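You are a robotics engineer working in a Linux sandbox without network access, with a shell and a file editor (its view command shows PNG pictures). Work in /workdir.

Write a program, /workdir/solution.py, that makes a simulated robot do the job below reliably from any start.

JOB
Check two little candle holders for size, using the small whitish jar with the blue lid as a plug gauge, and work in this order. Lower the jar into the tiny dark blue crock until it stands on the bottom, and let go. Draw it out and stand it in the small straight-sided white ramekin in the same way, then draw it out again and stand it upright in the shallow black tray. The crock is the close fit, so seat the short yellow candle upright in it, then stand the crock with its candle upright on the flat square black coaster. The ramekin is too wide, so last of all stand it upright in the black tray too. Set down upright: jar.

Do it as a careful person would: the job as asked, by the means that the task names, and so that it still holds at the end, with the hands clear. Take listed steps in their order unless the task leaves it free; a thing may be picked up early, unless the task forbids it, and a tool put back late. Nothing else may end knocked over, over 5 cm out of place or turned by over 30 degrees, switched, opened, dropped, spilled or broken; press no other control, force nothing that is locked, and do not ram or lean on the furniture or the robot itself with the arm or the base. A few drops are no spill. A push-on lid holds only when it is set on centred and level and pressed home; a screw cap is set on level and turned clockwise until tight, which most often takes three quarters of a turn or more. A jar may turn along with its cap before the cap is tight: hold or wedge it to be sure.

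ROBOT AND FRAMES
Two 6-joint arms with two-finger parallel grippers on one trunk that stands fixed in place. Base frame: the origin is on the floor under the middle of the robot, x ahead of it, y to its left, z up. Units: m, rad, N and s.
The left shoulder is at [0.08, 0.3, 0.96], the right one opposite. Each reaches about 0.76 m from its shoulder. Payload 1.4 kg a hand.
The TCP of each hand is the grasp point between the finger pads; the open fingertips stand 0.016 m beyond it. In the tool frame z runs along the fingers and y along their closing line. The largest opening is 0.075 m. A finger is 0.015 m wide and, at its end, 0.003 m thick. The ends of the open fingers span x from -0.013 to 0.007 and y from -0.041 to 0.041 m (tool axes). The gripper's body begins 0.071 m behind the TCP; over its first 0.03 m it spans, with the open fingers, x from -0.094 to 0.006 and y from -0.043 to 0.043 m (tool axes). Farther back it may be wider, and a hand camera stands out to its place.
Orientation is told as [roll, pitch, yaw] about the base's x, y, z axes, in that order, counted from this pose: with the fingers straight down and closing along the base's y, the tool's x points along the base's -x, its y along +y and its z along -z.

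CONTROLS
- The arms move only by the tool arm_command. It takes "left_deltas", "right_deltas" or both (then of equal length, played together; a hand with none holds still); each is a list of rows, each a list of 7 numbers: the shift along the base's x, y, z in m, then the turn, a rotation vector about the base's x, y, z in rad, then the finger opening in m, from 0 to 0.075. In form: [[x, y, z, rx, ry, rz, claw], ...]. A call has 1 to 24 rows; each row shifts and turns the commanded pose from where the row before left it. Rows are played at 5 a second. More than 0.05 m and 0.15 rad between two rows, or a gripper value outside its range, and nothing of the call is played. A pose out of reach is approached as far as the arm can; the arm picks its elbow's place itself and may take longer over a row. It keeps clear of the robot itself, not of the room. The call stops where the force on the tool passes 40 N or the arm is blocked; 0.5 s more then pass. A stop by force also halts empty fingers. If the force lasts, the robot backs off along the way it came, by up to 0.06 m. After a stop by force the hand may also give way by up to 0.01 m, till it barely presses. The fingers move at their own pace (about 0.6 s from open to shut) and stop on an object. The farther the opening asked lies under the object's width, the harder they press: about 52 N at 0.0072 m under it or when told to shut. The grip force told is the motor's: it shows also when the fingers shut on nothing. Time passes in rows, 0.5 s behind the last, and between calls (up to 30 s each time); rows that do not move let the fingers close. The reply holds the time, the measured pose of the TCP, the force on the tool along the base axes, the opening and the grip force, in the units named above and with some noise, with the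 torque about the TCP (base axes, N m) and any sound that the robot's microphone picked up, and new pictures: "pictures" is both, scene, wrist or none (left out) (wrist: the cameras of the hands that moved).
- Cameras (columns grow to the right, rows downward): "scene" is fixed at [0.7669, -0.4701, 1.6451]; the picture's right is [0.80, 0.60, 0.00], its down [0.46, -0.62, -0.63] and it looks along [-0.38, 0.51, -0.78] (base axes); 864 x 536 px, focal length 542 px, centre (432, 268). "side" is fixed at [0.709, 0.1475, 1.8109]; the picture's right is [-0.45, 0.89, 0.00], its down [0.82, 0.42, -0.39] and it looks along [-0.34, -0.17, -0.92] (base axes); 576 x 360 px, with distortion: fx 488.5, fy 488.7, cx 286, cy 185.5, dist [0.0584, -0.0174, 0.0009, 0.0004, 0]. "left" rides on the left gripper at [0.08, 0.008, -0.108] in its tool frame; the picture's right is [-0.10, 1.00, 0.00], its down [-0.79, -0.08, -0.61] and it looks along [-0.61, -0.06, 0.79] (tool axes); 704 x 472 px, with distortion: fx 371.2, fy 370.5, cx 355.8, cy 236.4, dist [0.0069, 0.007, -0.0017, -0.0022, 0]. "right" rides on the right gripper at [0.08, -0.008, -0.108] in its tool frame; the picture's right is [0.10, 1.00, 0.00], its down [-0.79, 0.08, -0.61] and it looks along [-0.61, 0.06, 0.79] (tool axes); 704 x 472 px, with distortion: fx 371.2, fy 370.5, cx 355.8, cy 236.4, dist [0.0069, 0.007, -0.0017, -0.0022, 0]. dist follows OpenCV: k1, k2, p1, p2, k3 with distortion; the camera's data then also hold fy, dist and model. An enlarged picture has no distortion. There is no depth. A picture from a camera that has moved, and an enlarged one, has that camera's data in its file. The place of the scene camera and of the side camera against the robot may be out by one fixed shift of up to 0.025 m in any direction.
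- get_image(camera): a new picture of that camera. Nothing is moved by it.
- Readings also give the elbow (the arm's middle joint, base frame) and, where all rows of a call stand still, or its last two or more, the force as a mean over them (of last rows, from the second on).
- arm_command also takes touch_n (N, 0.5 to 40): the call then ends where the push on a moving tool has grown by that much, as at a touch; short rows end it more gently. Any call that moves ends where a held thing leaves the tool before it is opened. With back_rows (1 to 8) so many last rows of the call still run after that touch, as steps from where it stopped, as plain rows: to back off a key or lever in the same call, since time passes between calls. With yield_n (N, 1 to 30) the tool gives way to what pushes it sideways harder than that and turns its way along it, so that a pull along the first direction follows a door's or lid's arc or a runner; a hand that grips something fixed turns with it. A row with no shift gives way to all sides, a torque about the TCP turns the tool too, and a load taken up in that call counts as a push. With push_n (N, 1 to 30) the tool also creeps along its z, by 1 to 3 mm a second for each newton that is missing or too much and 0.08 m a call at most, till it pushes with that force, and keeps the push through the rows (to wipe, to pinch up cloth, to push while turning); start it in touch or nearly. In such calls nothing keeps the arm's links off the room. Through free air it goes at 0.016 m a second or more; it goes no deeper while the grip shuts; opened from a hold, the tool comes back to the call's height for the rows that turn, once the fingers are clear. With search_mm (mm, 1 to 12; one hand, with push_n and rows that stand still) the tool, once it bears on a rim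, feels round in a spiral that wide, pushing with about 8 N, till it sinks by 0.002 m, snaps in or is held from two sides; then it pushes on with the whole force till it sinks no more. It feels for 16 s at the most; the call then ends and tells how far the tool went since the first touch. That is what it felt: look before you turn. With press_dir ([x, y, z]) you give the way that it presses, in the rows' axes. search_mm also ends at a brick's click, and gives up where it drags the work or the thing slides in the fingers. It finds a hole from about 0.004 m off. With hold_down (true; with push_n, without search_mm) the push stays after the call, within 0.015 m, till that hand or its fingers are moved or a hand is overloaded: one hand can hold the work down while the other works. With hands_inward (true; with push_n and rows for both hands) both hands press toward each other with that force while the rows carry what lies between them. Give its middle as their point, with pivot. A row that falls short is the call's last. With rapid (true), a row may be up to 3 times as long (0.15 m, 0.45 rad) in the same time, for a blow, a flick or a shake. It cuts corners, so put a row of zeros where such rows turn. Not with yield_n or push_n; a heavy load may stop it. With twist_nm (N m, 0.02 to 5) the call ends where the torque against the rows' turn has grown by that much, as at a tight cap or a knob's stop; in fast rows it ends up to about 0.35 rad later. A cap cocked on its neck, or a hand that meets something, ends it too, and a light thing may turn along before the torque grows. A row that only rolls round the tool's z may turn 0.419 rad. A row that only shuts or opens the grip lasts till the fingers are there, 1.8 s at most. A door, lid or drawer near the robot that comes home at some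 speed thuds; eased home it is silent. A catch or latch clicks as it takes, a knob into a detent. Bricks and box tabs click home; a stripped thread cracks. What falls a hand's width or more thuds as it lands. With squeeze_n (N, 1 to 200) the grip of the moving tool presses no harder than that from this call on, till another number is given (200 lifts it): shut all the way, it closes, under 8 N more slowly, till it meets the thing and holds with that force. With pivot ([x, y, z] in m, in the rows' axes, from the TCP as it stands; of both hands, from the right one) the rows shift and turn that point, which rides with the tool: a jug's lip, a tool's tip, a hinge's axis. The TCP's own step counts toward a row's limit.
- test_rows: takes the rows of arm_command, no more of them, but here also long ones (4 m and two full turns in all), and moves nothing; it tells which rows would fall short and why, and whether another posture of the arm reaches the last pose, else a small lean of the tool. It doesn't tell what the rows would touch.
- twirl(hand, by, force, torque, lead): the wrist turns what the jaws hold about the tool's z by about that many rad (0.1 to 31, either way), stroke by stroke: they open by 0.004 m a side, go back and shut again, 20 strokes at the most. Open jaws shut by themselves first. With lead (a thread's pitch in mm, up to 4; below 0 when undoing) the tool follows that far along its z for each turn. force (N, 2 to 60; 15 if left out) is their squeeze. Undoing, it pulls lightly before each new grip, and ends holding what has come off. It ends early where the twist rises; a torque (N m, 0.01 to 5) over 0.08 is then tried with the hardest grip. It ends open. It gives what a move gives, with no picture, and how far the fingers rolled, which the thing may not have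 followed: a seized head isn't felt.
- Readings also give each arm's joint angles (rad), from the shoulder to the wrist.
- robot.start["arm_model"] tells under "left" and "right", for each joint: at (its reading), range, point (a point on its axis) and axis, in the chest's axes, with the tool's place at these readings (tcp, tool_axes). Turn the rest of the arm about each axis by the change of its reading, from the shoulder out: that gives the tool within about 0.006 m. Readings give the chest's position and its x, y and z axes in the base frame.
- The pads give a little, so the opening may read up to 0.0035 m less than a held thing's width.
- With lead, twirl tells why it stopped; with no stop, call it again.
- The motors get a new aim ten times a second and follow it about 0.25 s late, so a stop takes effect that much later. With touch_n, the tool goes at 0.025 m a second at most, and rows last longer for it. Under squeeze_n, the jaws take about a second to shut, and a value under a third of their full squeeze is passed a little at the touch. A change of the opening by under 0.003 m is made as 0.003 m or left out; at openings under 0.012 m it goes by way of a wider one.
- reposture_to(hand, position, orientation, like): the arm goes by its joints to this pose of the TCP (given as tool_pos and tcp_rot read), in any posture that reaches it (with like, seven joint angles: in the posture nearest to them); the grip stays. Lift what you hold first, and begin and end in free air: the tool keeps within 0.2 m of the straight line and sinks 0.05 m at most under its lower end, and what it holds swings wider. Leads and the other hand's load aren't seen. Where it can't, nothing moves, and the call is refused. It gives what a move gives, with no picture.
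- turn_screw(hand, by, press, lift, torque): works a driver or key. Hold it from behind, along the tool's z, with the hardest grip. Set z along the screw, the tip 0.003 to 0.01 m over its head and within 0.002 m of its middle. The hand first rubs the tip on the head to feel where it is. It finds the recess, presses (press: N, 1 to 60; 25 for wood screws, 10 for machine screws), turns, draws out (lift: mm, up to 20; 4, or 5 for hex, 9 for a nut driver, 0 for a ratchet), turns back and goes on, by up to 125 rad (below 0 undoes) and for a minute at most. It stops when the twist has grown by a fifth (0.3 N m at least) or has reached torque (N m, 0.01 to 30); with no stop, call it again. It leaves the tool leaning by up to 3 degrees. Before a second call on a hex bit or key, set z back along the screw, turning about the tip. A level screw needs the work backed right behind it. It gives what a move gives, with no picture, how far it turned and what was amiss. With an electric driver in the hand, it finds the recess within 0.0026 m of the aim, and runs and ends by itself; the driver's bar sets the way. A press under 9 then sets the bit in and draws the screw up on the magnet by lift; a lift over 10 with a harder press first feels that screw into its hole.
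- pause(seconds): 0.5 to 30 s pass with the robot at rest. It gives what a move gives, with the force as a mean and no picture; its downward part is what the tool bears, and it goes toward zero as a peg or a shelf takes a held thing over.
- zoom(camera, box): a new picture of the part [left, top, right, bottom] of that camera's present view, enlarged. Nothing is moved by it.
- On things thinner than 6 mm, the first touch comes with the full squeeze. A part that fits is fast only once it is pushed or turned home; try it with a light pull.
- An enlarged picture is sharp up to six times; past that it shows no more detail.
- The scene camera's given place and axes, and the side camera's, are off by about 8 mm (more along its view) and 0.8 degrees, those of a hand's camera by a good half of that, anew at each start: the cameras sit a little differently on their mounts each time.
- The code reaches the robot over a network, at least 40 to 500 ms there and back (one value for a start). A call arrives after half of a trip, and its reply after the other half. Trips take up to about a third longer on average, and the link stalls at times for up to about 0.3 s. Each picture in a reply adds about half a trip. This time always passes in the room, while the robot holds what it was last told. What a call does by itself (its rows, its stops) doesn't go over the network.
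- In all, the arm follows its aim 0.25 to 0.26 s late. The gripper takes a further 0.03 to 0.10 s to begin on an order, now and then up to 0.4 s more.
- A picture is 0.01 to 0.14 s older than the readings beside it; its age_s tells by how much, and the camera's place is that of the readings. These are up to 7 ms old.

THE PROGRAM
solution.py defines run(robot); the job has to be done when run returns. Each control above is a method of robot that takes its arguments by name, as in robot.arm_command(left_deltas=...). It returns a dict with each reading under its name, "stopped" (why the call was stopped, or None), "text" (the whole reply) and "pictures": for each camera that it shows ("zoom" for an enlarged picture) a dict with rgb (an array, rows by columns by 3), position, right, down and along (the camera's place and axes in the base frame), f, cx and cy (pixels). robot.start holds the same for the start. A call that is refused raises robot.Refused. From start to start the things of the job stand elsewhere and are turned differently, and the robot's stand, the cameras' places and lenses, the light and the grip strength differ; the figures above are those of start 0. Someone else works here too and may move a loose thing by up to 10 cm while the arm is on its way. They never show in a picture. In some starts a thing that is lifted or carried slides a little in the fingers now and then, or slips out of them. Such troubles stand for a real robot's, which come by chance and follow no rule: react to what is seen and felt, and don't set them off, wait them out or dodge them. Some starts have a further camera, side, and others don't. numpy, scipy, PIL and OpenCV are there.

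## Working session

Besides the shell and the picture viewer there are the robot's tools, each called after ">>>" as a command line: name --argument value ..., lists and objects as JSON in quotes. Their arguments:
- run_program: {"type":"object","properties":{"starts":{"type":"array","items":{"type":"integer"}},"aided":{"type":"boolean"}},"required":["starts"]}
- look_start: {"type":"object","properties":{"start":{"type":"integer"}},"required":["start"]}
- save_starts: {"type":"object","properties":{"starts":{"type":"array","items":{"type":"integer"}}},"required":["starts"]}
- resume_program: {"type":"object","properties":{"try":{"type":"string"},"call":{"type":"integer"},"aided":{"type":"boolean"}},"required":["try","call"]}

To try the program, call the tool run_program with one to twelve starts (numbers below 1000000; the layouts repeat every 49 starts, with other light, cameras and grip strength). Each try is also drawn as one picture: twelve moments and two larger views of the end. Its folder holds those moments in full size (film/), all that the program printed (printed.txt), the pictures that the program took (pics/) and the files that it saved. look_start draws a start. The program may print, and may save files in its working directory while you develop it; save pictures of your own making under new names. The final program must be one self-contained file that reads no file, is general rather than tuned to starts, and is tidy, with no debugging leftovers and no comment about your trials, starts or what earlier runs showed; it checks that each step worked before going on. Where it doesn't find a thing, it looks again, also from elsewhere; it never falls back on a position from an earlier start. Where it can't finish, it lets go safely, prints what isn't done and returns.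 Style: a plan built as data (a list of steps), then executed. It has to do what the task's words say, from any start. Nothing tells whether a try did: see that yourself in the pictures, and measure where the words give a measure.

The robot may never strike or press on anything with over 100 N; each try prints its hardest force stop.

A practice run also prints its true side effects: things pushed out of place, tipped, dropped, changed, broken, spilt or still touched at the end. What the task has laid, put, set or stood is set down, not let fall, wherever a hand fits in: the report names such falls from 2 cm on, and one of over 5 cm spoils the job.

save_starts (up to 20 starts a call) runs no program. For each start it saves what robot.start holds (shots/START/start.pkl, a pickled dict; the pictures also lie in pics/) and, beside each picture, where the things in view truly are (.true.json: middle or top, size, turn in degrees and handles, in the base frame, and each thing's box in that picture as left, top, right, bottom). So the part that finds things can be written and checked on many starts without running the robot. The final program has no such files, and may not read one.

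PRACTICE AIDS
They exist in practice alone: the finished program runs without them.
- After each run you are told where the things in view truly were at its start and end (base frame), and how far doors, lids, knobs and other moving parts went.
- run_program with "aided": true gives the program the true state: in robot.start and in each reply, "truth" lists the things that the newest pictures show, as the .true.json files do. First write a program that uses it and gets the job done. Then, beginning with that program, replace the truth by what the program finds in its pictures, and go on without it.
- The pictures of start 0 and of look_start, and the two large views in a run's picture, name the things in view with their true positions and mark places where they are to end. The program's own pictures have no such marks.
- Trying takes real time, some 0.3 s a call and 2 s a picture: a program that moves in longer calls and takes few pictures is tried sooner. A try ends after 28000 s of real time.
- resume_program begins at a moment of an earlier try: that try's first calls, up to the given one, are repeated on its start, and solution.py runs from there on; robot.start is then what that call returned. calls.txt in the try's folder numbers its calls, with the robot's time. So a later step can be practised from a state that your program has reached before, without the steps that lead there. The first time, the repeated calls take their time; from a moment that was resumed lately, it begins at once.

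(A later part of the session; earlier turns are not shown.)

```bash
cd /workdir && wc -l src/*.py && cat src/1_shapes.py src/2_vision.py
```

```text
  219 src/1_shapes.py
  265 src/2_vision.py
  206 src/3_arm.py
  172 src/4_bench.py
  208 src/5_planner.py
  239 src/6_work.py
 1309 total
"""Checks two candle holders with a jar as plug gauge, then puts candle, crock and ramekin in their places.

The fixed cameras give a rough map of the things. Each hand's camera then fits models of them to the edges
in its pictures, which tells where the hand truly is and how the held thing sits in it. Lengths are in
metres and angles in radians; a pose is a 4 x 4 matrix.
"""
from collections import namedtuple

import cv2
import numpy as np
from scipy.spatial.transform import Rotation

Step = namedtuple('Step', 'thing onto leave_room_for', defaults=[None])

PLAN = [
    Step('jar', 'crock'),
    Step('jar', 'ramekin'),
    Step('jar', 'tray', leave_room_for='ramekin'),
    Step('candle', 'crock'),
    Step('crock', 'coaster'),
    Step('ramekin', 'tray'),
]

TABLE = 0.88
UP = np.array([0., 0., 1.])


class Setback(Exception):
    """Something did not go as expected; the step is taken up again from a fresh look."""


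class Unseen(Setback):
    def __init__(self, name):
        super().__init__(f'the {name} is not where it should be')
        self.name = name


# ---------------------------------------------------------------- poses

def turn(vector):
    vector = np.array(vector, float)
    if vector.ndim == 1:
        return cv2.Rodrigues(vector)[0]
    return Rotation.from_rotvec(vector.reshape(-1, 3)).as_matrix().reshape(vector.shape + (3,))


def twist_between(start, end):
    """The shift and the turn, along the base's axes, from one pose to another."""
    return np.r_[(end - start)[:3, 3], Rotation.from_matrix(end[:3, :3] @ start[:3, :3].T).as_rotvec()]


def frame(position=(0, 0, 0), axes=np.eye(3)):
    pose = np.zeros(np.broadcast_shapes(np.shape(position)[:-1], np.shape(axes)[:-2]) + (4, 4))
    pose[..., :3, :3], pose[..., :3, 3], pose[..., 3, 3] = axes, position, 1
    return pose


def inverse(pose):
    axes = np.swapaxes(pose[..., :3, :3], -1, -2)
    return frame(-(axes @ pose[..., :3, 3:])[..., 0], axes)


def apply(pose, points):
    """The points moved by a pose, or by each of a stack of poses."""
    origin = pose[:3, 3] if pose.ndim == 2 else pose[..., None, :3, 3]
    return np.asarray(points) @ np.swapaxes(pose[..., :3, :3], -1, -2) + origin


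def twisted(pose, twist, about=np.zeros(3)):
    """The pose shifted and turned along the outer axes; `about` is the centre of the turn in its own frame."""
    twist = np.asarray(twist, float)
    axes = turn(twist[..., 3:]) @ pose[..., :3, :3]
    return frame(pose[..., :3, 3] + twist[..., :3] + (pose[..., :3, :3] - axes) @ about, axes)


def spin(angle):
    return frame(axes=turn(np.multiply.outer(angle, UP)))


def shifted(pose, shift):
    return frame(pose[..., :3, 3] + shift, pose[..., :3, :3])


def dot(a, b):
    return (a * b).sum(-1)


def angle_between(a, b, axis):
    return np.arctan2(dot(np.cross(a, b), axis), dot(a, b))


def unit(vector):
    return vector / np.maximum(np.linalg.norm(vector, axis=-1, keepdims=True), 1e-12)


def ramp(value, zero, one):
    return np.clip((value - zero) / (one - zero), 0, 1)


def lean(pose):
    return np.arccos(np.clip(pose[2, 2], -1, 1))


def mm(values):
    return np.array(values, float) / 1000


# ---------------------------------------------------------------- the things

BLUE, YELLOW, WHITE, DARK, GREY, WOOD = range(6)


class Shape:
    """A profile of (radius, height) corners, in mm, swept round an axis or round a rectangular core.

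    `creases` are the corners that show as lines, and `paint` gives the colour of the band after a corner.
    """

    def __init__(self, profile, sides, creases, paint, core=(0, 0)):
        self.profile, self.core, self.paint = mm(profile), mm(core), paint
        self.rim, self.height = self.profile.max(0)
        self.floor = self.profile[-1, 1]
        self.radius = self.rim + np.linalg.norm(self.core)
        self.middle = UP * self.height / 2
        if self.core.any():
            quarter = np.linspace(0, np.pi / 2, sides // 4)
            angles = np.concatenate([quarter + k * np.pi / 2 for k in range(4)])
            hubs = np.repeat([[1, 1], [-1, 1], [-1, -1], [1, -1]], sides // 4, 0) * self.core
        else:
            angles, hubs = np.arange(sides) * 2 * np.pi / sides, np.zeros((sides, 2))
        ring = np.c_[np.cos(angles), np.sin(angles)]
        self.grid = grid = np.array([np.c_[hubs * (r > 0) + r * ring, np.full(sides, z)] for r, z in self.profile])
        corners = np.c_[[[1, 1], [-1, 1], [-1, -1], [1, -1]] * (self.core + self.rim + 0.012), np.zeros(4)]
        border = np.linspace(corners, np.roll(corners, 1, 0), 6, endpoint=False).reshape(-1, 3)
        self.surround = border if self.core.any() else border[:0]
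        self.after = after = np.roll(grid, -1, 1)
        self.areas = np.cross(after[1:] - grid[:-1], grid[1:] - after[:-1])
        face = np.arange((len(grid) - 1) * sides).reshape(-1, sides)
        rings = np.arange(1, len(grid) - 1)
        self.ends = np.r_[np.stack([grid[1:-1], after[1:-1]], 2).reshape(-1, 2, 3),
                          np.stack([grid[1:-2], grid[2:-1]], 2).reshape(-1, 2, 3)]
        self.faces = np.r_[np.stack([face[:-1], face[1:]], 2).reshape(-1, 2),
                           np.stack([np.roll(face, 1, 1)[1:-1], face[1:-1]], 2).reshape(-1, 2)]
        self.crease = np.r_[np.repeat(np.isin(rings, creases), sides), np.zeros((len(rings) - 1) * sides, bool)]
        section = np.zeros((int(self.height * 4000) + 12, int(self.rim * 4000) + 12), np.uint8)
        flats = 1 if self.core.any() else np.cos(np.pi / sides)
        cv2.fillPoly(section, [np.round(self.profile * [flats, 1] * 4000 + [0, 4]).astype(np.int32)], 1)
        self.section = cv2.erode(section, np.ones((3, 3), np.uint8)).astype(bool)

    def off_axis(self, points):
        beyond = np.maximum(np.abs(points[..., :2]) - self.core, 0)
        return np.hypot(beyond[..., 0], beyond[..., 1])

    def distance(self, points):
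        """Roughly how far the points lie from the thing; only a tray counts as open on top."""
        off, z = self.off_axis(points), points[..., 2]
        aside, above = off - self.rim, np.maximum(z - self.height, -z)
        if self.core.any() and self.floor < self.height:
            inside = np.minimum(np.hypot(self.inset(points), np.maximum(above, 0)), z - self.floor)
            return np.where(off < self.profile[-2, 0], inside, np.hypot(np.maximum(aside, 0), np.maximum(above, 0)))
        return np.hypot(np.maximum(aside, 0), np.maximum(above, 0)) + np.minimum(np.maximum(aside, above), 0)

    def inset(self, points):
        """How far inside the edge of the floor the points lie, seen from above."""
        inward = np.maximum((self.core - np.abs(points[..., :2])).min(-1), 0)
        return self.profile[-2, 0] - self.off_axis(points) + inward

    def hides(self, points, eye):
        """Which of the points this shape hides from the eye, all in its own frame."""
        way = unit(eye - points)
        size = np.hypot(self.radius, self.height / 2)
        nearest = np.einsum('ij,ij->i', self.middle - points, way)
        near = np.linalg.norm(points + way * nearest[:, None] - self.middle, axis=1) < size
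        steps = np.maximum(nearest[near] - size, 0.001)[:, None] + np.arange(0, 2 * size, 0.0015)
        probes = points[near, None] + way[near, None] * steps[..., None]
        rows, cols = self.section.shape
        solid = self.section[np.clip(np.round(probes[..., 2] * 4000).astype(int) + 4, 0, rows - 1),
                             np.minimum(np.round(self.off_axis(probes) * 4000).astype(int), cols - 1)]
        hidden = np.zeros(len(points), bool)
        hidden[near] = (solid & (steps < np.linalg.norm(eye - points[near], axis=1)[:, None])).any(1)
        return hidden

    def edges(self, eye, count):
        """Points on the outlines and creases that face the eye, and the edge's direction at each."""
        facing = np.einsum('ijk,ik->ij', self.areas.reshape(-1, 3)[self.faces], eye - self.ends.mean(1)) > 0
        ends = self.ends[(facing[:, 0] != facing[:, 1]) | (self.crease & facing.all(1))]
        total = np.cumsum(np.linalg.norm(ends[:, 1] - ends[:, 0], axis=1))
        at = np.arange(0.5, count) * total[-1] / count
        k = np.searchsorted(total, at)
        way = unit(ends[k, 1] - ends[k, 0])
        points = ends[k, 1] - way * (total[k] - at)[:, None]
        seen = ~self.hides(points, eye)
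        return points[seen], way[seen]

    def spots(self, eye, count):
        """Points on the coloured faces that the eye sees, and the colour of each."""
        paint = np.array([self.paint.get(band, -1) for band in range(len(self.areas))])
        shown = np.maximum(np.einsum('ijk,ijk->ij', self.areas, eye - self.grid[1:]), 0) * (paint >= 0)[:, None]
        total = np.cumsum(shown)
        band, side = np.unravel_index(np.searchsorted(total, np.arange(0.5, count) * total[-1] / count), shown.shape)
        s, t = np.random.default_rng(0).uniform(0.15, 0.85, (2, count, 1))
        low, high = (self.grid[b, side] * (1 - s) + self.after[b, side] * s for b in (band, band + 1))
        points = np.r_[low * (1 - t) + high * t, self.surround]
        colours = np.r_[paint[band], np.full(len(self.surround), WOOD)]
        seen = ~self.hides(points, eye) & (colours >= 0)
        return points[seen], colours[seen]


SHAPES = {
    'crock': Shape([(0, 0), (22.2, 0), (25.1, 2.1), (27.85, 54.5), (25.7, 56), (23.7, 54.5), (22, 6), (0, 6)],
                   32, [3, 5], {2: BLUE, 3: BLUE, 4: BLUE, 5: BLUE}),
    'ramekin': Shape([(0, 0), (36.1, 0), (36.1, 35), (27.7, 35), (27.7, 8), (0, 8)], 32, [2, 3], {2: WHITE, 3: WHITE}),
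    'jar': Shape([(0, 0), (19, 0), (21.2, 2.6), (21.2, 57.6), (18, 62.9), (18.6, 63), (18.6, 74.6), (0, 74.6)],
                 12, [5, 6], {5: BLUE, 6: BLUE}),
    'candle': Shape([(0, 0), (20, 0), (20, 49.5), (0, 49.5)], 12, [2], {1: YELLOW, 2: YELLOW}),
    'tray': Shape([(0, 0), (9, 0), (11.5, 2.7), (12, 23.5), (10.5, 24.4), (9, 23.5), (8, 3.6), (0, 3.6)],
                  16, [], {2: DARK, 3: DARK, 4: DARK, 5: DARK, 6: GREY}, core=(98, 53)),
    'coaster': Shape([(0, 0), (4.8, 0), (4.8, 6.4), (1.2, 7.8), (0, 7.8)], 12, [], {3: DARK}, core=(40, 40)),
}


# ---------------------------------------------------------------- pictures

DIRECTIONS = 12
UNKNOWN = 0.25
Match = namedtuple('Match', 'quality shown edges')


class View:
    """A picture with its camera. Points and poses are given in the camera's frame."""

    def __init__(self, picture):
        u, _, v = np.linalg.svd(np.c_[picture['right'], picture['down'], picture['along']])
        self.pose = frame(picture['position'], u @ v)
        self.focal = np.array([picture['f'], picture.get('fy', picture['f'])])
        self.centre = np.array([picture['cx'], picture['cy']]) - 0.5
        self.dist = picture.get('dist', np.zeros(5))
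        self.size = np.array(picture['rgb'].shape[1::-1])
        smooth = cv2.GaussianBlur(picture['rgb'].astype(np.float32) / 255, (0, 0), 0.8)
        self.lab = cv2.cvtColor(smooth, cv2.COLOR_RGB2Lab)
        self.bright = np.percentile(self.lab[::4, ::4, 0], 85)
        self.contrast = np.float32([1, 1.5, 1.5]) * np.float32(np.clip(80 / self.bright, 1, 2))
        self.blocked = np.zeros(self.size[::-1], np.uint8)
        self.stacks = {}

    def pixels(self, points):
        xy = np.clip(points[..., :2] / np.maximum(points[..., 2:], 1e-4), -3, 3)
        k1, k2, p1, p2, _ = self.dist
        x, y = xy[..., 0], xy[..., 1]
        r2 = np.minimum(x * x + y * y, 2)
        gain = 1 + k1 * r2 + k2 * r2 * r2
        bent = np.stack([x * gain + 2 * p1 * x * y + p2 * (r2 + 2 * x * x),
                         y * gain + 2 * p2 * x * y + p1 * (r2 + 2 * y * y)], -1)
        return bent * self.focal + self.centre

    def usable(self, pixels):
        inside = ((pixels > 2) & (pixels < self.size - 3)).all(-1)
        at = np.clip(np.round(pixels).astype(int), 0, self.size - 1)
        return inside & (self.blocked[at[..., 1], at[..., 0]] == 0)

    def colours(self, pixels):
        flat = pixels.reshape(len(pixels), -1, 2).astype(np.float32)
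        found = cv2.remap(self.lab, flat, None, cv2.INTER_LINEAR, borderMode=cv2.BORDER_REPLICATE)
        return found.reshape(pixels.shape[:-1] + (3,))

    def likeness(self, lab):
        """How much each colour looks blue, yellow, white, dark, grey and like wood, from 0 to 1."""
        light = lab[..., 0] / self.bright
        red, warm = lab[..., 1] / (lab[..., 0] + 16), lab[..., 2] / (lab[..., 0] + 16)
        return np.array([ramp(warm, 0.02, -0.1),
                         ramp(warm - 1.2 * red, 0.26, 0.38),
                         ramp(warm, 0.24, 0.15) * ramp(warm, -0.15, -0.05) * ramp(light, 0.35, 0.55),
                         ramp(light, 0.85, 0.6) * ramp(np.abs(warm), 0.22, 0.12),
                         ramp(np.abs(warm), 0.2, 0.12),
                         ramp(light, 0.4, 0.6) * ramp(warm, 0.06, 0.14)])

    def stack(self, shrink):
        """Maps at a reduced size: the edges in each direction, then the colours."""
        if shrink not in self.stacks:
            small = cv2.resize(self.lab, None, fx=1 / shrink, fy=1 / shrink, interpolation=cv2.INTER_AREA)
            gx, gy = (cv2.Sobel(small * self.contrast, -1, dx, 1 - dx) / 8 for dx in (1, 0))
            xx, xy, yy = (gx * gx).sum(2), (gx * gy).sum(2), (gy * gy).sum(2)
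            angles = (np.arange(DIRECTIONS, dtype=np.float32) * np.pi / DIRECTIONS)[:, None, None]
            c, s = np.cos(angles), np.sin(angles)
            energy = np.sqrt(np.maximum(xx * c * c + 2 * xy * c * s + yy * s * s, 0))
            lead = np.maximum(energy - 2 * np.roll(energy, DIRECTIONS // 2, 0), 0)
            edges = [(e + cv2.dilate(e, np.ones((3, 3), np.uint8))) / 2 for e in lead / (lead + 3)]
            blocked = cv2.resize(self.blocked, small.shape[1::-1], interpolation=cv2.INTER_NEAREST) > 0
            maps = np.where(blocked, UNKNOWN, np.concatenate([edges, self.likeness(small)])).astype(np.float32)
            self.stacks[shrink] = np.pad(maps, ((0, 0), (1, 1), (1, 1)), constant_values=UNKNOWN)
        return self.stacks[shrink]

    def lookup(self, pixels, layers, shrink):
        maps = self.stack(shrink)
        at = np.clip(np.round((pixels + 0.5) / shrink + 0.5).astype(int), 0, np.array(maps.shape[:0:-1]) - 1)
        return maps[layers, at[..., 1], at[..., 0]]

    def nearest_edge(self, pixels, along, reach):
        """The normal at each pixel, the offset along it to the likeliest edge within reach, and a trust in it."""
        across = along[:, ::-1] * [1, -1]
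        steps = np.arange(-np.ceil(reach) - 2, np.ceil(reach) + 2.1, 0.5)
        lines = (pixels[:, None, None] + across[:, None, None] * steps[:, None, None]
                 + along[:, None, None] * np.arange(-2, 3)[:, None])
        profile = self.colours(lines).mean(2) * self.contrast
        slope = np.linalg.norm(profile[:, 2:] - profile[:, :-2], axis=2)
        left, mid, right, steps = slope[:, :-2], slope[:, 1:-1], slope[:, 2:], steps[2:-2]
        peak = (mid >= left) & (mid > right) & self.usable(lines[:, 2:-2, 2])
        merit = np.where(peak, np.sqrt(mid) * np.exp(-0.5 * (steps / (0.7 * reach)) ** 2), 0)
        rows, best = np.arange(len(pixels)), merit.argmax(1)
        a, b, c = left[rows, best], mid[rows, best], right[rows, best]
        offset = steps[best] + 0.25 * np.clip((c - a) / np.maximum(2 * b - a - c, 1e-6), -1, 1)
        return across, offset, np.where(merit[rows, best] > 0, ramp(b, 0, 5) ** 2, 0)


def uncovered(points, items, skip):
    """Which points (in the camera's frame) none of the (shape, pose) items hides, but for the one skipped."""
    free = points[:, 2] > 0.02
    for k, (shape, pose) in enumerate(items):
        if k != skip and free.any():
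            back = inverse(pose)
            free[free] = ~shape.hides(apply(back, points[free]), back[:3, 3])
    return free


def outline(view, items, k, count=260):
    """The edge points of item k that no item hides: in its own frame, as pixels, and their direction there."""
    shape, pose = items[k]
    points, way = shape.edges(inverse(pose)[:3, 3], count)
    free = uncovered(apply(pose, points), items, k)
    pixels = view.pixels(apply(pose, points[free]))
    return points[free], pixels, unit(view.pixels(apply(pose, points[free] + way[free] * 1e-4)) - pixels)


def pattern(view, items, wanted, count=120):
    """What to look for in the maps of a view to find the wanted items: points, map layers and weights."""
    points, layers, weights = [], [], []
    for k in wanted:
        shape, pose = items[k]
        edge, _, along = outline(view, items, k, count)
        spots, paint = shape.spots(inverse(pose)[:3, 3], count // 3)
        free = uncovered(apply(pose, spots), items, k)
        normal = np.round(np.arctan2(-along[:, 0], along[:, 1]) / np.pi * DIRECTIONS).astype(int) % DIRECTIONS
        points += [apply(pose, edge), apply(pose, spots[free])]
        layers += [normal, DIRECTIONS + paint[free]]
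        weights += [np.full(len(edge), 0.65 / max(len(edge), 1)), np.full(free.sum(), 0.35 / max(free.sum(), 1))]
    return np.concatenate(points), np.concatenate(layers), np.concatenate(weights) / len(wanted)


def peaks(score, count, spacing=7):
    rows, cols = np.nonzero(score >= cv2.dilate(score, np.ones((spacing, spacing), np.uint8)))
    return [(score[rows[k], cols[k]], rows[k], cols[k]) for k in np.argsort(-score[rows, cols])[:count]]


def slide(view, items, wanted, angle, stretches, count):
    """The shifts of the wanted items, across the view and along it, that lay them best on the picture."""
    shrink = 2 if angle < 0.12 else 3
    points, layers, weights = pattern(view, items, wanted)
    shape, pose = items[wanted[0]]
    middle = apply(pose, shape.middle)
    steps = np.arange(-int(angle * view.focal[0] / shrink), int(angle * view.focal[0] / shrink) + 1) * shrink
    shifts = np.stack(np.meshgrid(steps, steps), -1)
    found = []
    for stretch in stretches:
        pixels = view.pixels(points + middle * stretch)
        score = np.array([view.lookup(pixels + row[:, None], layers, shrink) @ weights for row in shifts], np.float32)
        for merit, row, col in peaks(score, count):
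            across = np.r_[shifts[row, col] / view.focal, 0] * middle[2] * (1 + stretch)
            found.append((merit, middle * stretch + across))
    return [shift for _, shift in sorted(found, key=lambda entry: -entry[0])[:count]]


def sweep(view, camera, group, poses, box, count):
    """Where in a box of the table a group of items, turned as one of the poses, looks likeliest."""
    back, size = inverse(camera), group[0][0].radius
    step = np.clip(size / 15, 0.0025, 0.0075)
    centres = [np.array([x, y, 0]) for x in np.arange(box[0] + 0.06, box[1] + 0.06, 0.12)
               for y in np.arange(box[2] + 0.06, box[3] + 0.06, 0.12)]
    side = np.arange(-0.06, 0.06, step)
    tile = np.stack([*np.meshgrid(side, side), np.zeros((len(side),) * 2)], -1)
    found = []
    for centre in centres:
        middle = apply(back, centre + UP * TABLE)
        if (np.abs(view.pixels(middle) / view.size - 0.5) > 0.6).any():
            continue
        shrink = max(1, int(round(view.focal[0] * step / middle[2] / 1.3)))
        moves = tile @ back[:3, :3].T
        for pose in poses:
            items = [(shape, back @ shifted(pose, centre) @ seat) for shape, seat in group]
            points, layers, weights = pattern(view, items, range(len(items)), 75)
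            tint = layers >= DIRECTIONS
            score = view.lookup(view.pixels(moves[..., None, :] + points[tint]), layers[tint], shrink) @ weights[tint]
            likely = score > 0.45 * weights[tint].sum()
            if len(poses) > 1 and score.max() < 0.15 * weights[tint].sum():
                break
            pixels = view.pixels(moves[likely][:, None] + points[~tint])
            score[likely] += view.lookup(pixels, layers[~tint], shrink) @ weights[~tint]
            found += [(merit, shifted(pose, centre + tile[row, col]))
                      for merit, row, col in peaks(score.astype(np.float32), 2)]
    chosen = []
    for _, pose in sorted(found, key=lambda entry: -entry[0]):
        if len(chosen) < count and all(np.linalg.norm((pose - other)[:2, 3]) > 0.4 * size for other in chosen):
            chosen.append(pose)
    return chosen


def settle(misses, x, sigma, trust, reach):
    """One robust least-squares step on parameters x with priors of width sigma round zero."""
    miss = misses(x)
    slopes = np.array([(misses(x + d) - miss) * 1e3 for d in np.diag(sigma * 1e-3)]).T
    step, scale = np.zeros(len(x)), max(0.25 * reach, 0.5)
    for width in (2, 1.4, 1, 1):
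        weight = trust / (1 + ((miss + slopes @ step) / (width * scale)) ** 2) ** 2 / (1 + 2 * scale) ** 2
        normal = slopes.T @ (slopes * weight[:, None]) + np.eye(len(x))
        step = -np.linalg.solve(normal, slopes.T @ (weight * miss) + x / sigma)
    return x + step * sigma, np.linalg.inv(normal)


def fit(view, scene, wanted, sigma, reaches, start=None):
    """The parameters x that lay the wanted ones of the items `scene(x)` on the edges in the picture.

    Their covariance, in units of sigma, comes second.
    """
    sigma = np.asarray(sigma, float)
    x, doubt = np.zeros(len(sigma)) if start is None else np.array(start, float), np.eye(len(sigma))
    for reach in reaches:
        items = scene(x)
        lines = [outline(view, items, k) for k in wanted]
        pixels, along = (np.concatenate([line[part] for line in lines]) for part in (1, 2))
        seen = view.usable(pixels)
        if seen.sum() < 5:
            break
        across, offset, trust = view.nearest_edge(pixels[seen], along[seen], reach)

        def misses(x):
            items = scene(x)
            points = np.concatenate([apply(items[k][1], line[0]) for k, line in zip(wanted, lines)])
            return np.einsum('ij,ij->i', view.pixels(points[seen]) - pixels[seen], across) - offset

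        x, doubt = settle(misses, x, sigma, trust, reach)
    return x, doubt


def match(view, items, k):
    """How well item k agrees with the picture in edges and colour, and what share of its edges can be seen."""
    shape, pose = items[k]
    eye = inverse(pose)[:3, 3]
    _, pixels, along = outline(view, items, k)
    seen = view.usable(pixels)
    if seen.sum() < 10:
        return Match(0, 0, 0)
    _, offset, trust = view.nearest_edge(pixels[seen], along[seen], 3)
    spots, paint = shape.spots(eye, 120)
    spots = apply(pose, spots)
    free = uncovered(spots, items, k) & view.usable(view.pixels(spots))
    tint = 1
    if free.sum() > 5:
        likeness = view.likeness(view.colours(view.pixels(spots[free])))[paint[free], np.arange(free.sum())]
        around = paint[free] == WOOD
        tint = np.prod([ramp(likeness[part].mean(), 0.05, full) for part, full in ((~around, 0.5), (around, 0.75))
                        if part.any()])
    edges = np.mean(np.sqrt(trust) * ramp(np.abs(offset), 1.8, 0.8))
    return Match(edges * tint, seen.sum() / len(shape.edges(eye, 260)[0]), edges)


def seek(view, scene, wanted, sigma, start):
    """Like `fit`, but searches all of the picture that sigma allows for the first of the wanted items."""
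    def middle(x):
        shape, pose = scene(x)[wanted[0]]
        return apply(pose, shape.middle)

    here = middle(start)
    slopes = np.array([(middle(start + d) - here) * 1e3 for d in np.diag(sigma * 1e-3)]).T
    along = np.linalg.norm(unit(here) @ slopes) / np.linalg.norm(here)
    across = np.linalg.norm(np.cross(unit(here), slopes.T)) / np.linalg.norm(here)
    stretches = np.arange(-int(50 * along), int(50 * along) + 1) * 0.05
    shifts = [np.zeros(3)] + slide(view, scene(start), wanted, np.clip(2.5 * across, 0.04, 0.35), stretches, 3)
    tries = [fit(view, scene, wanted, sigma, (8, 5, 3, 2), start + sigma * (np.linalg.pinv(slopes) @ shift))[0]
             for shift in shifts]

    def merit(x):
        agreement = match(view, scene(x), wanted[0])
        return agreement.quality * min(1, 0.5 + 2 * agreement.shown) - 0.004 * np.sum((x / sigma) ** 2)

    return max(tries, key=merit)
```

```bash
cd /workdir && cat src/3_arm.py src/4_bench.py
```

```text
# ---------------------------------------------------------------- the arms

DOWN = np.diag([-1., 1., -1.])
OPEN, EMPTY = 0.075, 0.02
SQUEEZE, TOUCH = 35, 20
UPPER_ARM, FOREARM, ELBOW_CRANK, WRIST_LINK, SHOULDER_OUT = 0.264, 0.2524, 0.24, 0.0739, 0.02
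WRIST = mm([-44, 0, -166.4])
FINGER = mm([(6, 31, -63), (6, 24.7, -53.4), (5.5, 7.5, -11.2), (5.5, 2.75, 15.9), (-0.3, 0.5, 18.6),
             (-10.9, -0.2, 10.9), (-50.3, 2.1, -34.2), (-85, 2, -72)])
PALM = mm([(6, -70, -62), (6, 70, -62), (6, 70, -110), (6, -70, -110)])
# How far the readings may be out: at each joint, by the map's own shift and turn, and by what varies with posture.
FLAWS = np.r_[0.015, 0.02, 0.025, 0.04, 0.04, 0.04, [0.012] * 3, 0.008, 0.008, 0.015, [0.003] * 3, [0.01] * 3]
Posture = namedtuple('Posture', 'angles axes points spare')


def both_fingers(points, opening):
    return [(points + [0, opening / 2, 0]) * [1, side, 1] for side in (-1, 1)]


class OpenFingers:
    """The edges of the open fingers, as an item that can be fitted to the hand's own picture."""

    def __init__(self):
        lines = [(finger[k], finger[k + 1] - finger[k], np.linspace(0.12, end, count))
                 for finger in both_fingers(FINGER, OPEN)
                 for k, end, count in ((1, 0.88, 48), (2, 0.88, 24), (4, 0.88, 15), (5, 0.7, 48))]
        self.points = np.concatenate([start + way * t[:, None] for start, way, t in lines])
        self.ways = np.concatenate([np.tile(unit(way), (len(t), 1)) for _, way, t in lines])

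    def edges(self, eye, count):
        return self.points, self.ways

    def spots(self, eye, count):
        return np.zeros((0, 3)), np.zeros(0, int)


class Hand:
    """One arm. `read` is the tool's pose as the motors tell it, and `pose` where it truly is on the map."""

    def __init__(self, robot, side):
        self.robot, self.side = robot, side
        model = robot.start['arm_model'][side]
        self.limits = np.delete(model['range'], 2, 0)
        self.base = robot.start['chest position'] + np.r_[model['point'][0][:2], model['point'][1][2]]
        self.order, self.load = OPEN, {}
        self.read = self.opening = self.parked = None
        self.forget_bearings()
        self.take_readings(robot.start)
        self.mount = self.told_mount = inverse(self.read) @ View(robot.start['pictures'][side]).pose

    @property
    def held(self):
        return next(iter(self.load), None)

    def forget_bearings(self):
        self.flaws, self.doubt, self.looks = np.zeros(len(FLAWS)), np.diag(FLAWS ** 2), 0

    def take_readings(self, reply):
        axes = Rotation.from_euler('xyz', reply[self.side + '_tcp_rot']).as_matrix() @ DOWN
        before, self.read = self.read, frame(reply[self.side + '_tool_pos'], axes)
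        self.opening = reply[self.side + '_opening']
        if before is not None:
            travel = np.linalg.norm(twist_between(before, self.read) * [1, 1, 1, 0.25, 0.25, 0.25])
            kept = np.where(np.arange(len(FLAWS)) < 12, np.exp(-travel / 20), np.exp(-travel / 0.4))
            self.flaws *= kept
            self.doubt = self.doubt * np.outer(kept, kept) + np.diag(FLAWS ** 2 * (1 - kept ** 2))

    def posture(self, tools):
        """The joints that give each pose of the tool, and roughly how far it could go on before a limit."""
        x, z = tools[..., :3, 0], tools[..., :3, 2]
        wrist = tools[..., :3, 3] + tools[..., :3, :3] @ WRIST
        out = unit((wrist - self.base) * [1, 1, 0])
        across = np.cross(UP, out)
        hinge = unit(np.cross(across, z))
        link = np.cross(hinge, across)
        shoulder, knuckle = self.base + SHOULDER_OUT * out, wrist - WRIST_LINK * link
        span = np.linalg.norm(knuckle - shoulder, axis=-1, keepdims=True)
        lift = np.arccos(np.clip((UPPER_ARM ** 2 + span ** 2 - FOREARM ** 2) / (2 * UPPER_ARM * span), -1, 1))
        upper = (np.cos(lift) * (knuckle - shoulder) + np.sin(lift) * np.cross(knuckle - shoulder, across)) / span
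        elbow = shoulder + UPPER_ARM * upper
        angles = np.stack([np.arctan2(out[..., 1], out[..., 0]), angle_between(UP, upper, across),
                           angle_between(upper, knuckle - elbow, across) + ELBOW_CRANK,
                           angle_between(knuckle - elbow, link, across) - ELBOW_CRANK,
                           angle_between(link, z, hinge) + np.pi / 2, angle_between(hinge, x, z)], -1)
        play = np.minimum(angles - self.limits[:, 0], self.limits[:, 1] - angles)[..., [0, 1, 3, 4, 5]].min(-1)
        play = np.minimum(play, self.limits[2, 1] - angles[..., 2])
        return Posture(angles, np.stack(np.broadcast_arrays(UP, across, across, across, hinge, z), -2),
                       np.stack(np.broadcast_arrays(self.base, shoulder, elbow, knuckle, wrist, wrist), -2),
                       np.minimum(UPPER_ARM + FOREARM - span[..., 0], 0.1 * play))

    def limbs(self, tool):
        """Points along the middle of the arm, from the shoulder to the fingers."""
        joints = np.r_[self.posture(tool).points[1:5], apply(tool, mm([(-20, 0, -80), (-5, 0, -20)]))]
        return np.linspace(joints[:-1], joints[1:], 10).reshape(-1, 3)

    def leverage(self, tools):
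        """The twist of the tool that each of the flaws gives."""
        joints, tip = self.posture(tools), tools[..., None, :3, 3]
        by_joint = np.concatenate([np.cross(joints.axes, tip - joints.points), joints.axes], -1)
        local = np.broadcast_to(np.eye(6), by_joint.shape)
        by_map = local.copy()
        by_map[..., 3:, :3] = np.cross(np.eye(3), tip - [0.5, 0, TABLE])
        return np.swapaxes(np.concatenate([by_joint, by_map, local], -2), -1, -2)

    @property
    def pose(self):
        return twisted(self.read, self.leverage(self.read) @ self.flaws)

    def as_read(self, tools, rounds=3):
        """What the motors will read when the tool truly has these poses."""
        read = tools
        for _ in range(rounds):
            read = twisted(tools, -self.leverage(read) @ self.flaws)
        return read

    def spread(self):
        """A matrix that turns six unit deviations into the twist by which the tool may be off `pose`."""
        leverage = self.leverage(self.read)
        return np.linalg.cholesky(leverage @ self.doubt @ leverage.T + np.diag([3e-4] * 3 + [1e-3] * 3) ** 2)

    def learn(self, deviations, doubt):
        """Takes in a measurement of the tool's true pose, given in the units of `spread`."""
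        gain = self.doubt @ self.leverage(self.read).T @ np.linalg.inv(self.spread()).T
        seen = twisted(self.pose, self.spread() @ deviations)
        self.flaws += gain @ deviations
        self.flaws[12:] += twist_between(self.pose, seen)
        self.doubt -= gain @ (np.eye(6) - doubt) @ gain.T
        self.looks += 1

    def command(self, rows, **options):
        """Plays rows of six numbers; tells whether they ran to their end."""
        for first in range(0, len(rows), 24):
            deltas = [[*map(float, row), self.order] for row in rows[first:first + 24]]
            reply = self.robot.arm_command(**{self.side + '_deltas': deltas}, **options)
            self.take_readings(reply)
            if self.load and self.opening < EMPTY:
                raise Setback(f'the {self.held} has slipped out of the fingers')
            if reply['stopped'] or 'out of reach' in reply['text']:
                return False
        return True

    def follow(self, tools, stride=0.025, **options):
        """Moves through poses on the map."""
        self.parked, rows, last = None, [], self.read
        for tool in self.as_read(np.array(tools)):
            step = twist_between(last, tool)
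            count = int(max(np.linalg.norm(step[:3]) / stride, np.linalg.norm(step[3:]) / 0.13)) + 1
            rows, last = rows + [step / count] * count, tool
        return self.command(rows, **options)

    def gap_to(self, tool):
        twist = twist_between(self.pose, tool)
        return np.linalg.norm(twist[:3] * [1, 1, 0.6]) + 0.05 * np.linalg.norm(twist[3:])

    def go(self, tool, within=0.0015, stride=0.012, **options):
        """Moves straight to a pose on the map, and makes up for what the soft joints fall short by."""
        twist, stops = twist_between(self.pose, tool), 0
        if self.gap_to(tool) > 0.004:
            share = max(1 - 0.008 / max(np.linalg.norm(twist[:3]), 1e-6), 0.5)
            stops += not self.follow([twisted(self.pose, twist * share)], stride, **options)
        for _ in range(4):
            if self.gap_to(tool) > within and stops < 2:
                stops += not self.follow([tool], stride, **options)
        if self.gap_to(tool) > 0.01:
            raise Setback(f'the {self.side} hand was held up')

    def lower_onto(self, level):
        """Sinks until the load bears on a floor at about this height, and then eases off."""
        for _ in range(7):
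            before = self.read[2, 3]
            self.command([[0, 0, -0.003, 0, 0, 0]] * 2, touch_n=TOUCH)
            if before - self.read[2, 3] < 0.0015 and (self.pose @ self.load[self.held])[2, 3] < level + 0.0035:
                self.command([[0, 0, 0.004, 0, 0, 0]])
                return
        raise Setback(f'the {self.held} does not go down')

    def grip(self, opening):
        self.order = opening
        self.command(np.zeros((6 if opening == 0 else 4, 6)), squeeze_n=SQUEEZE)

    def view(self):
        """A new picture from the hand's camera, with the hand itself masked."""
        view = View(self.robot.get_image(camera=self.side)['pictures'][self.side])
        self.read = view.pose @ inverse(self.told_mount)
        if not self.looks and not self.load and self.opening > OPEN - 0.002:
            self.find_mount(view)
        for part in both_fingers(np.r_[FINGER, mm([(6, 31, -85)])], self.opening) + [PALM]:
            cv2.fillPoly(view.blocked, [np.round(view.pixels(apply(inverse(self.mount), part))).astype(np.int32)], 1)
        view.blocked = cv2.dilate(view.blocked, np.ones((7, 7), np.uint8))
        return view

    def find_mount(self, view):
        """Finds how the camera truly sits on the hand, from where the fingers show in its picture."""
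        fingers, sigma = OpenFingers(), np.array([0.003, 0.003, 0.005, 0.005, 0.005, 0.005])

        def scene(x):
            return [(fingers, inverse(self.told_mount @ twisted(np.eye(4), x)))]

        shifts = np.mgrid[-10:10.1:1, -10:10.1:1, -16:16.1:2].reshape(3, -1).T / 1000
        points, layers, weights = pattern(view, scene(np.zeros(6)), [0])
        score = view.lookup(view.pixels(points[::3] - shifts[:, None]), layers[::3], 3) @ weights[::3]
        tries = [fit(view, scene, [0], sigma, (6, 4, 3, 2, 2), np.r_[shift, 0, 0, 0])[0]
                 for shift in shifts[np.argsort(-score)[:60:4]]]
        self.mount = inverse(scene(max(tries, key=lambda x: match(view, scene(x), 0).quality))[0][1])


# ---------------------------------------------------------------- the map of the things

AREA = (0.05, 0.89, -0.6, 0.72)
HOLDERS = ['crock', 'ramekin', 'coaster', 'tray']
SNUG = HOLDERS[:2]
SURE = {'ramekin': 0.7, 'crock': 0.58, 'candle': 0.74, 'jar': 0.66, 'tray': 0.58, 'coaster': 0.76}
YAWS = {'tray': np.arange(20) * np.pi / 20, 'coaster': np.arange(6) * np.pi / 12}


class Bench:
    """Where the things stand that are not in a hand."""

    def __init__(self, robot, hands):
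        self.robot, self.hands, self.places = robot, hands, {}
        self.camera = View(robot.start['pictures']['scene']).pose

    def holder(self, name, place):
        """What the thing stands in or on if it is at this place; None for the table."""
        for other in HOLDERS[HOLDERS.index(name) + 1 if name in HOLDERS else 0:]:
            if other in self.places and SHAPES[other].inset(apply(inverse(self.places[other]), place[:3, 3])) > 0:
                return other

    def level(self, holder):
        return self.places[holder][2, 3] + SHAPES[holder].floor if holder else TABLE

    def rested(self, name, place):
        return shifted(place, UP * (self.level(self.holder(name, place)) - place[2, 3]))

    def depth(self, name, place):
        """How far the thing has to rise from this place to be clear of what it stands in."""
        holder = self.holder(name, place)
        return SHAPES[holder].height - SHAPES[holder].floor if holder else 0

    def group(self, name):
        """The thing and what stands in it and goes along with it, each with its pose in the thing's frame."""
        riders = [other for other, place in self.places.items() if self.holder(other, place) == name and name in SNUG]
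        return {name: np.eye(4), **{other: inverse(self.places[name]) @ self.places[other] for other in riders}}

    def carrier(self, name):
        """The thing itself, or the holder that it stands snugly in."""
        holder = self.holder(name, self.places[name]) if name else None
        return holder if holder in SNUG else name

    def put(self, group, place):
        self.places.update({name: place @ seat for name, seat in group.items()})

    def scene_view(self):
        """A new picture from the scene camera, with the arms and their loads masked."""
        view, back = View(self.robot.get_image(camera='scene')['pictures']['scene']), inverse(self.camera)
        for hand in self.hands:
            loads = [apply(hand.pose @ seat, SHAPES[name].middle) for name, seat in hand.load.items()]
            for point in apply(back, [*hand.limbs(hand.pose), *loads]):
                centre = tuple(np.round(view.pixels(point)).astype(int).tolist())
                cv2.circle(view.blocked, centre, int(0.045 * view.focal[0] / max(point[2], 0.1)), 1, -1)
        return view

    def examine(self, view, camera, group, place):
        """How well a group of things shows near a place, and where it fits the picture best."""
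        name, back = next(iter(group)), inverse(camera)
        shape, others = SHAPES[name], {n: p for n, p in self.places.items() if n not in group}

        def budged(x):
            return twisted(place, np.r_[x[:3], 0, 0, x[3]], shape.middle)

        def scene(x):
            return ([(SHAPES[n], back @ budged(x) @ seat) for n, seat in group.items()]
                    + [(SHAPES[n], back @ p) for n, p in others.items()])

        reaches = (12, 9, 6, 4, 3, 2, 2) if shape.core.any() else (5, 4, 3, 2, 2)
        x, _ = fit(view, scene, range(len(group)), [0.02, 0.02, 0.015, 0.2], reaches)
        quality, shown, _ = match(view, scene(x), 0)
        ray = apply(budged(x), shape.middle) - camera[:3, 3]
        found = shifted(budged(x), -ray * x[2] / ray[2])
        taken = any(np.linalg.norm((found - p)[:2, 3]) < 0.03 and n not in HOLDERS and name not in HOLDERS
                    for n, p in others.items())
        return 0 if taken else quality * min(1, shown + 0.45), found

    def find(self, view, camera, name, box):
        """Searches a box of the table for the thing, and puts it on the map if it is surely there."""
        group = self.group(name)
        poses = frame(UP * TABLE) @ spin(YAWS.get(name, np.zeros(1)))
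        guesses = sweep(view, camera, [(SHAPES[n], seat) for n, seat in group.items()], poses, box, 5)
        guesses += [self.places[holder] for holder in SNUG if holder in self.places and name not in HOLDERS]
        found = [self.examine(view, camera, group, self.rested(name, guess)) for guess in guesses]
        quality, place = max(found, key=lambda entry: entry[0], default=(0, None))
        if quality >= SURE[name]:
            self.put(group, place)
        return quality >= SURE[name]

    def watch(self, view, camera, names, anywhere=False):
        """Brings the places of the things up to date; returns those that the picture does not show."""
        unseen = []
        for name in names:
            box = AREA
            if name in self.places:
                group, place = self.group(name), self.places[name]
                if self.holder(name, place) in SNUG:
                    continue
                quality, found = self.examine(view, camera, group, place)
                if quality >= SURE[name]:
                    if np.linalg.norm(twist_between(place, found) * [1, 1, 0, 0, 0, SHAPES[name].core[0]]) > 0.009:
                        self.put(group, found)
                    continue
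                if not anywhere:
                    box = np.repeat(place[:2, 3], 2) + [-0.12, 0.119, -0.12, 0.119]
            if not self.find(view, camera, name, box):
                unseen.append(name)
        return unseen

    def level_camera(self, view):
        """Corrects the scene camera's height and slant from the sizes and shapes of the things on the table."""
        names = list(self.places)

        def places(x):
            return [twisted(self.places[n], [a, b, 0, 0, 0, c]) for n, (a, b, c) in zip(names, x[6:].reshape(-1, 3))]

        def scene(x):
            back = inverse(twisted(self.camera, x[:6]))
            return [(SHAPES[n], back @ place) for n, place in zip(names, places(x))]

        x, _ = fit(view, scene, range(len(names)), [0.011] * 3 + [0.008] * 3 + [0.2] * 3 * len(names), (5, 4, 3, 2, 2))
        self.camera, self.places = twisted(self.camera, x[:6]), dict(zip(names, places(x)))

    def look(self, hand, name, loose=False, close=False):
        """Takes a picture with the hand, and corrects the hand's pose, its load and the map by it.

        The named thing has to show in it, unless it is too `close` for that. If `loose`, it is not taken
        to stand level on anything.
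        """
        view, pose, spread = hand.view(), hand.pose, hand.spread()
        back = inverse(pose @ hand.mount)
        near = [n for n, place in self.places.items() if n == name or self.within_view(view, n, back @ place)]
        root = self.carrier(name)
        names, held = list(hand.load) + near, len(hand.load)
        sigma = np.concatenate([np.ones(6), [0.004, 0.001, 0.004, 0.015, 0.06, 0.015, 0.2]]
                               + [[0.004, 0.004, 0.006, 0.08, 0.08, 0.2] if loose and n == name else
                                  [0.003, 0.003, 0.0003, 0.001, 0.001, 0.02 if n in YAWS else 0.2] for n in near])

        def load(x):
            slip = twisted(np.eye(4), x[6:12])
            return {n: slip @ seat @ spin(x[12]) for n, seat in hand.load.items()}

        def places(x):
            return {n: twisted(self.places[n], t, SHAPES[n].middle) for n, t in zip(near, x[13:].reshape(-1, 6))}

        def scene(x):
            back = inverse(twisted(pose, spread @ x[:6]) @ hand.mount)
            return ([(SHAPES[n], inverse(hand.mount) @ seat) for n, seat in load(x).items()]
                    + [(SHAPES[n], back @ place) for n, place in places(x).items()])

        x, target = np.zeros(len(sigma)), [names.index(n) for n in self.group(root) if n in names]
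        for wanted in range(held), target:
            if wanted:
                x = seek(view, scene, wanted, sigma, x)
        x, _ = fit(view, scene, range(len(names)), sigma, (8, 5, 3), x)
        agreeing = [k for k in range(len(names)) if k < held or k in target or match(view, scene(x), k).quality > 0.4]
        x, doubt = fit(view, scene, agreeing, sigma, (3, 2, 2), x)
        matches = dict(zip(names, (match(view, scene(x), k) for k in range(len(names)))))
        for n in filter(None, (hand.held, name)):
            if max(matches[n].quality, 0.6 * matches[n].edges) < 0.35 and (matches[n].shown > 0.12 or not close):
                raise Unseen(n)
        hand.learn(x[:6], doubt[:6, :6])
        hand.load = load(x)
        self.places.update(places(x))

    @staticmethod
    def within_view(view, name, pose):
        middle = apply(pose, SHAPES[name].middle)
        margin = view.focal[0] * SHAPES[name].radius / max(middle[2], 0.05)
        return middle[2] > 0.03 and (np.abs(view.pixels(middle) - view.size / 2) < view.size / 2 + margin).all()
```

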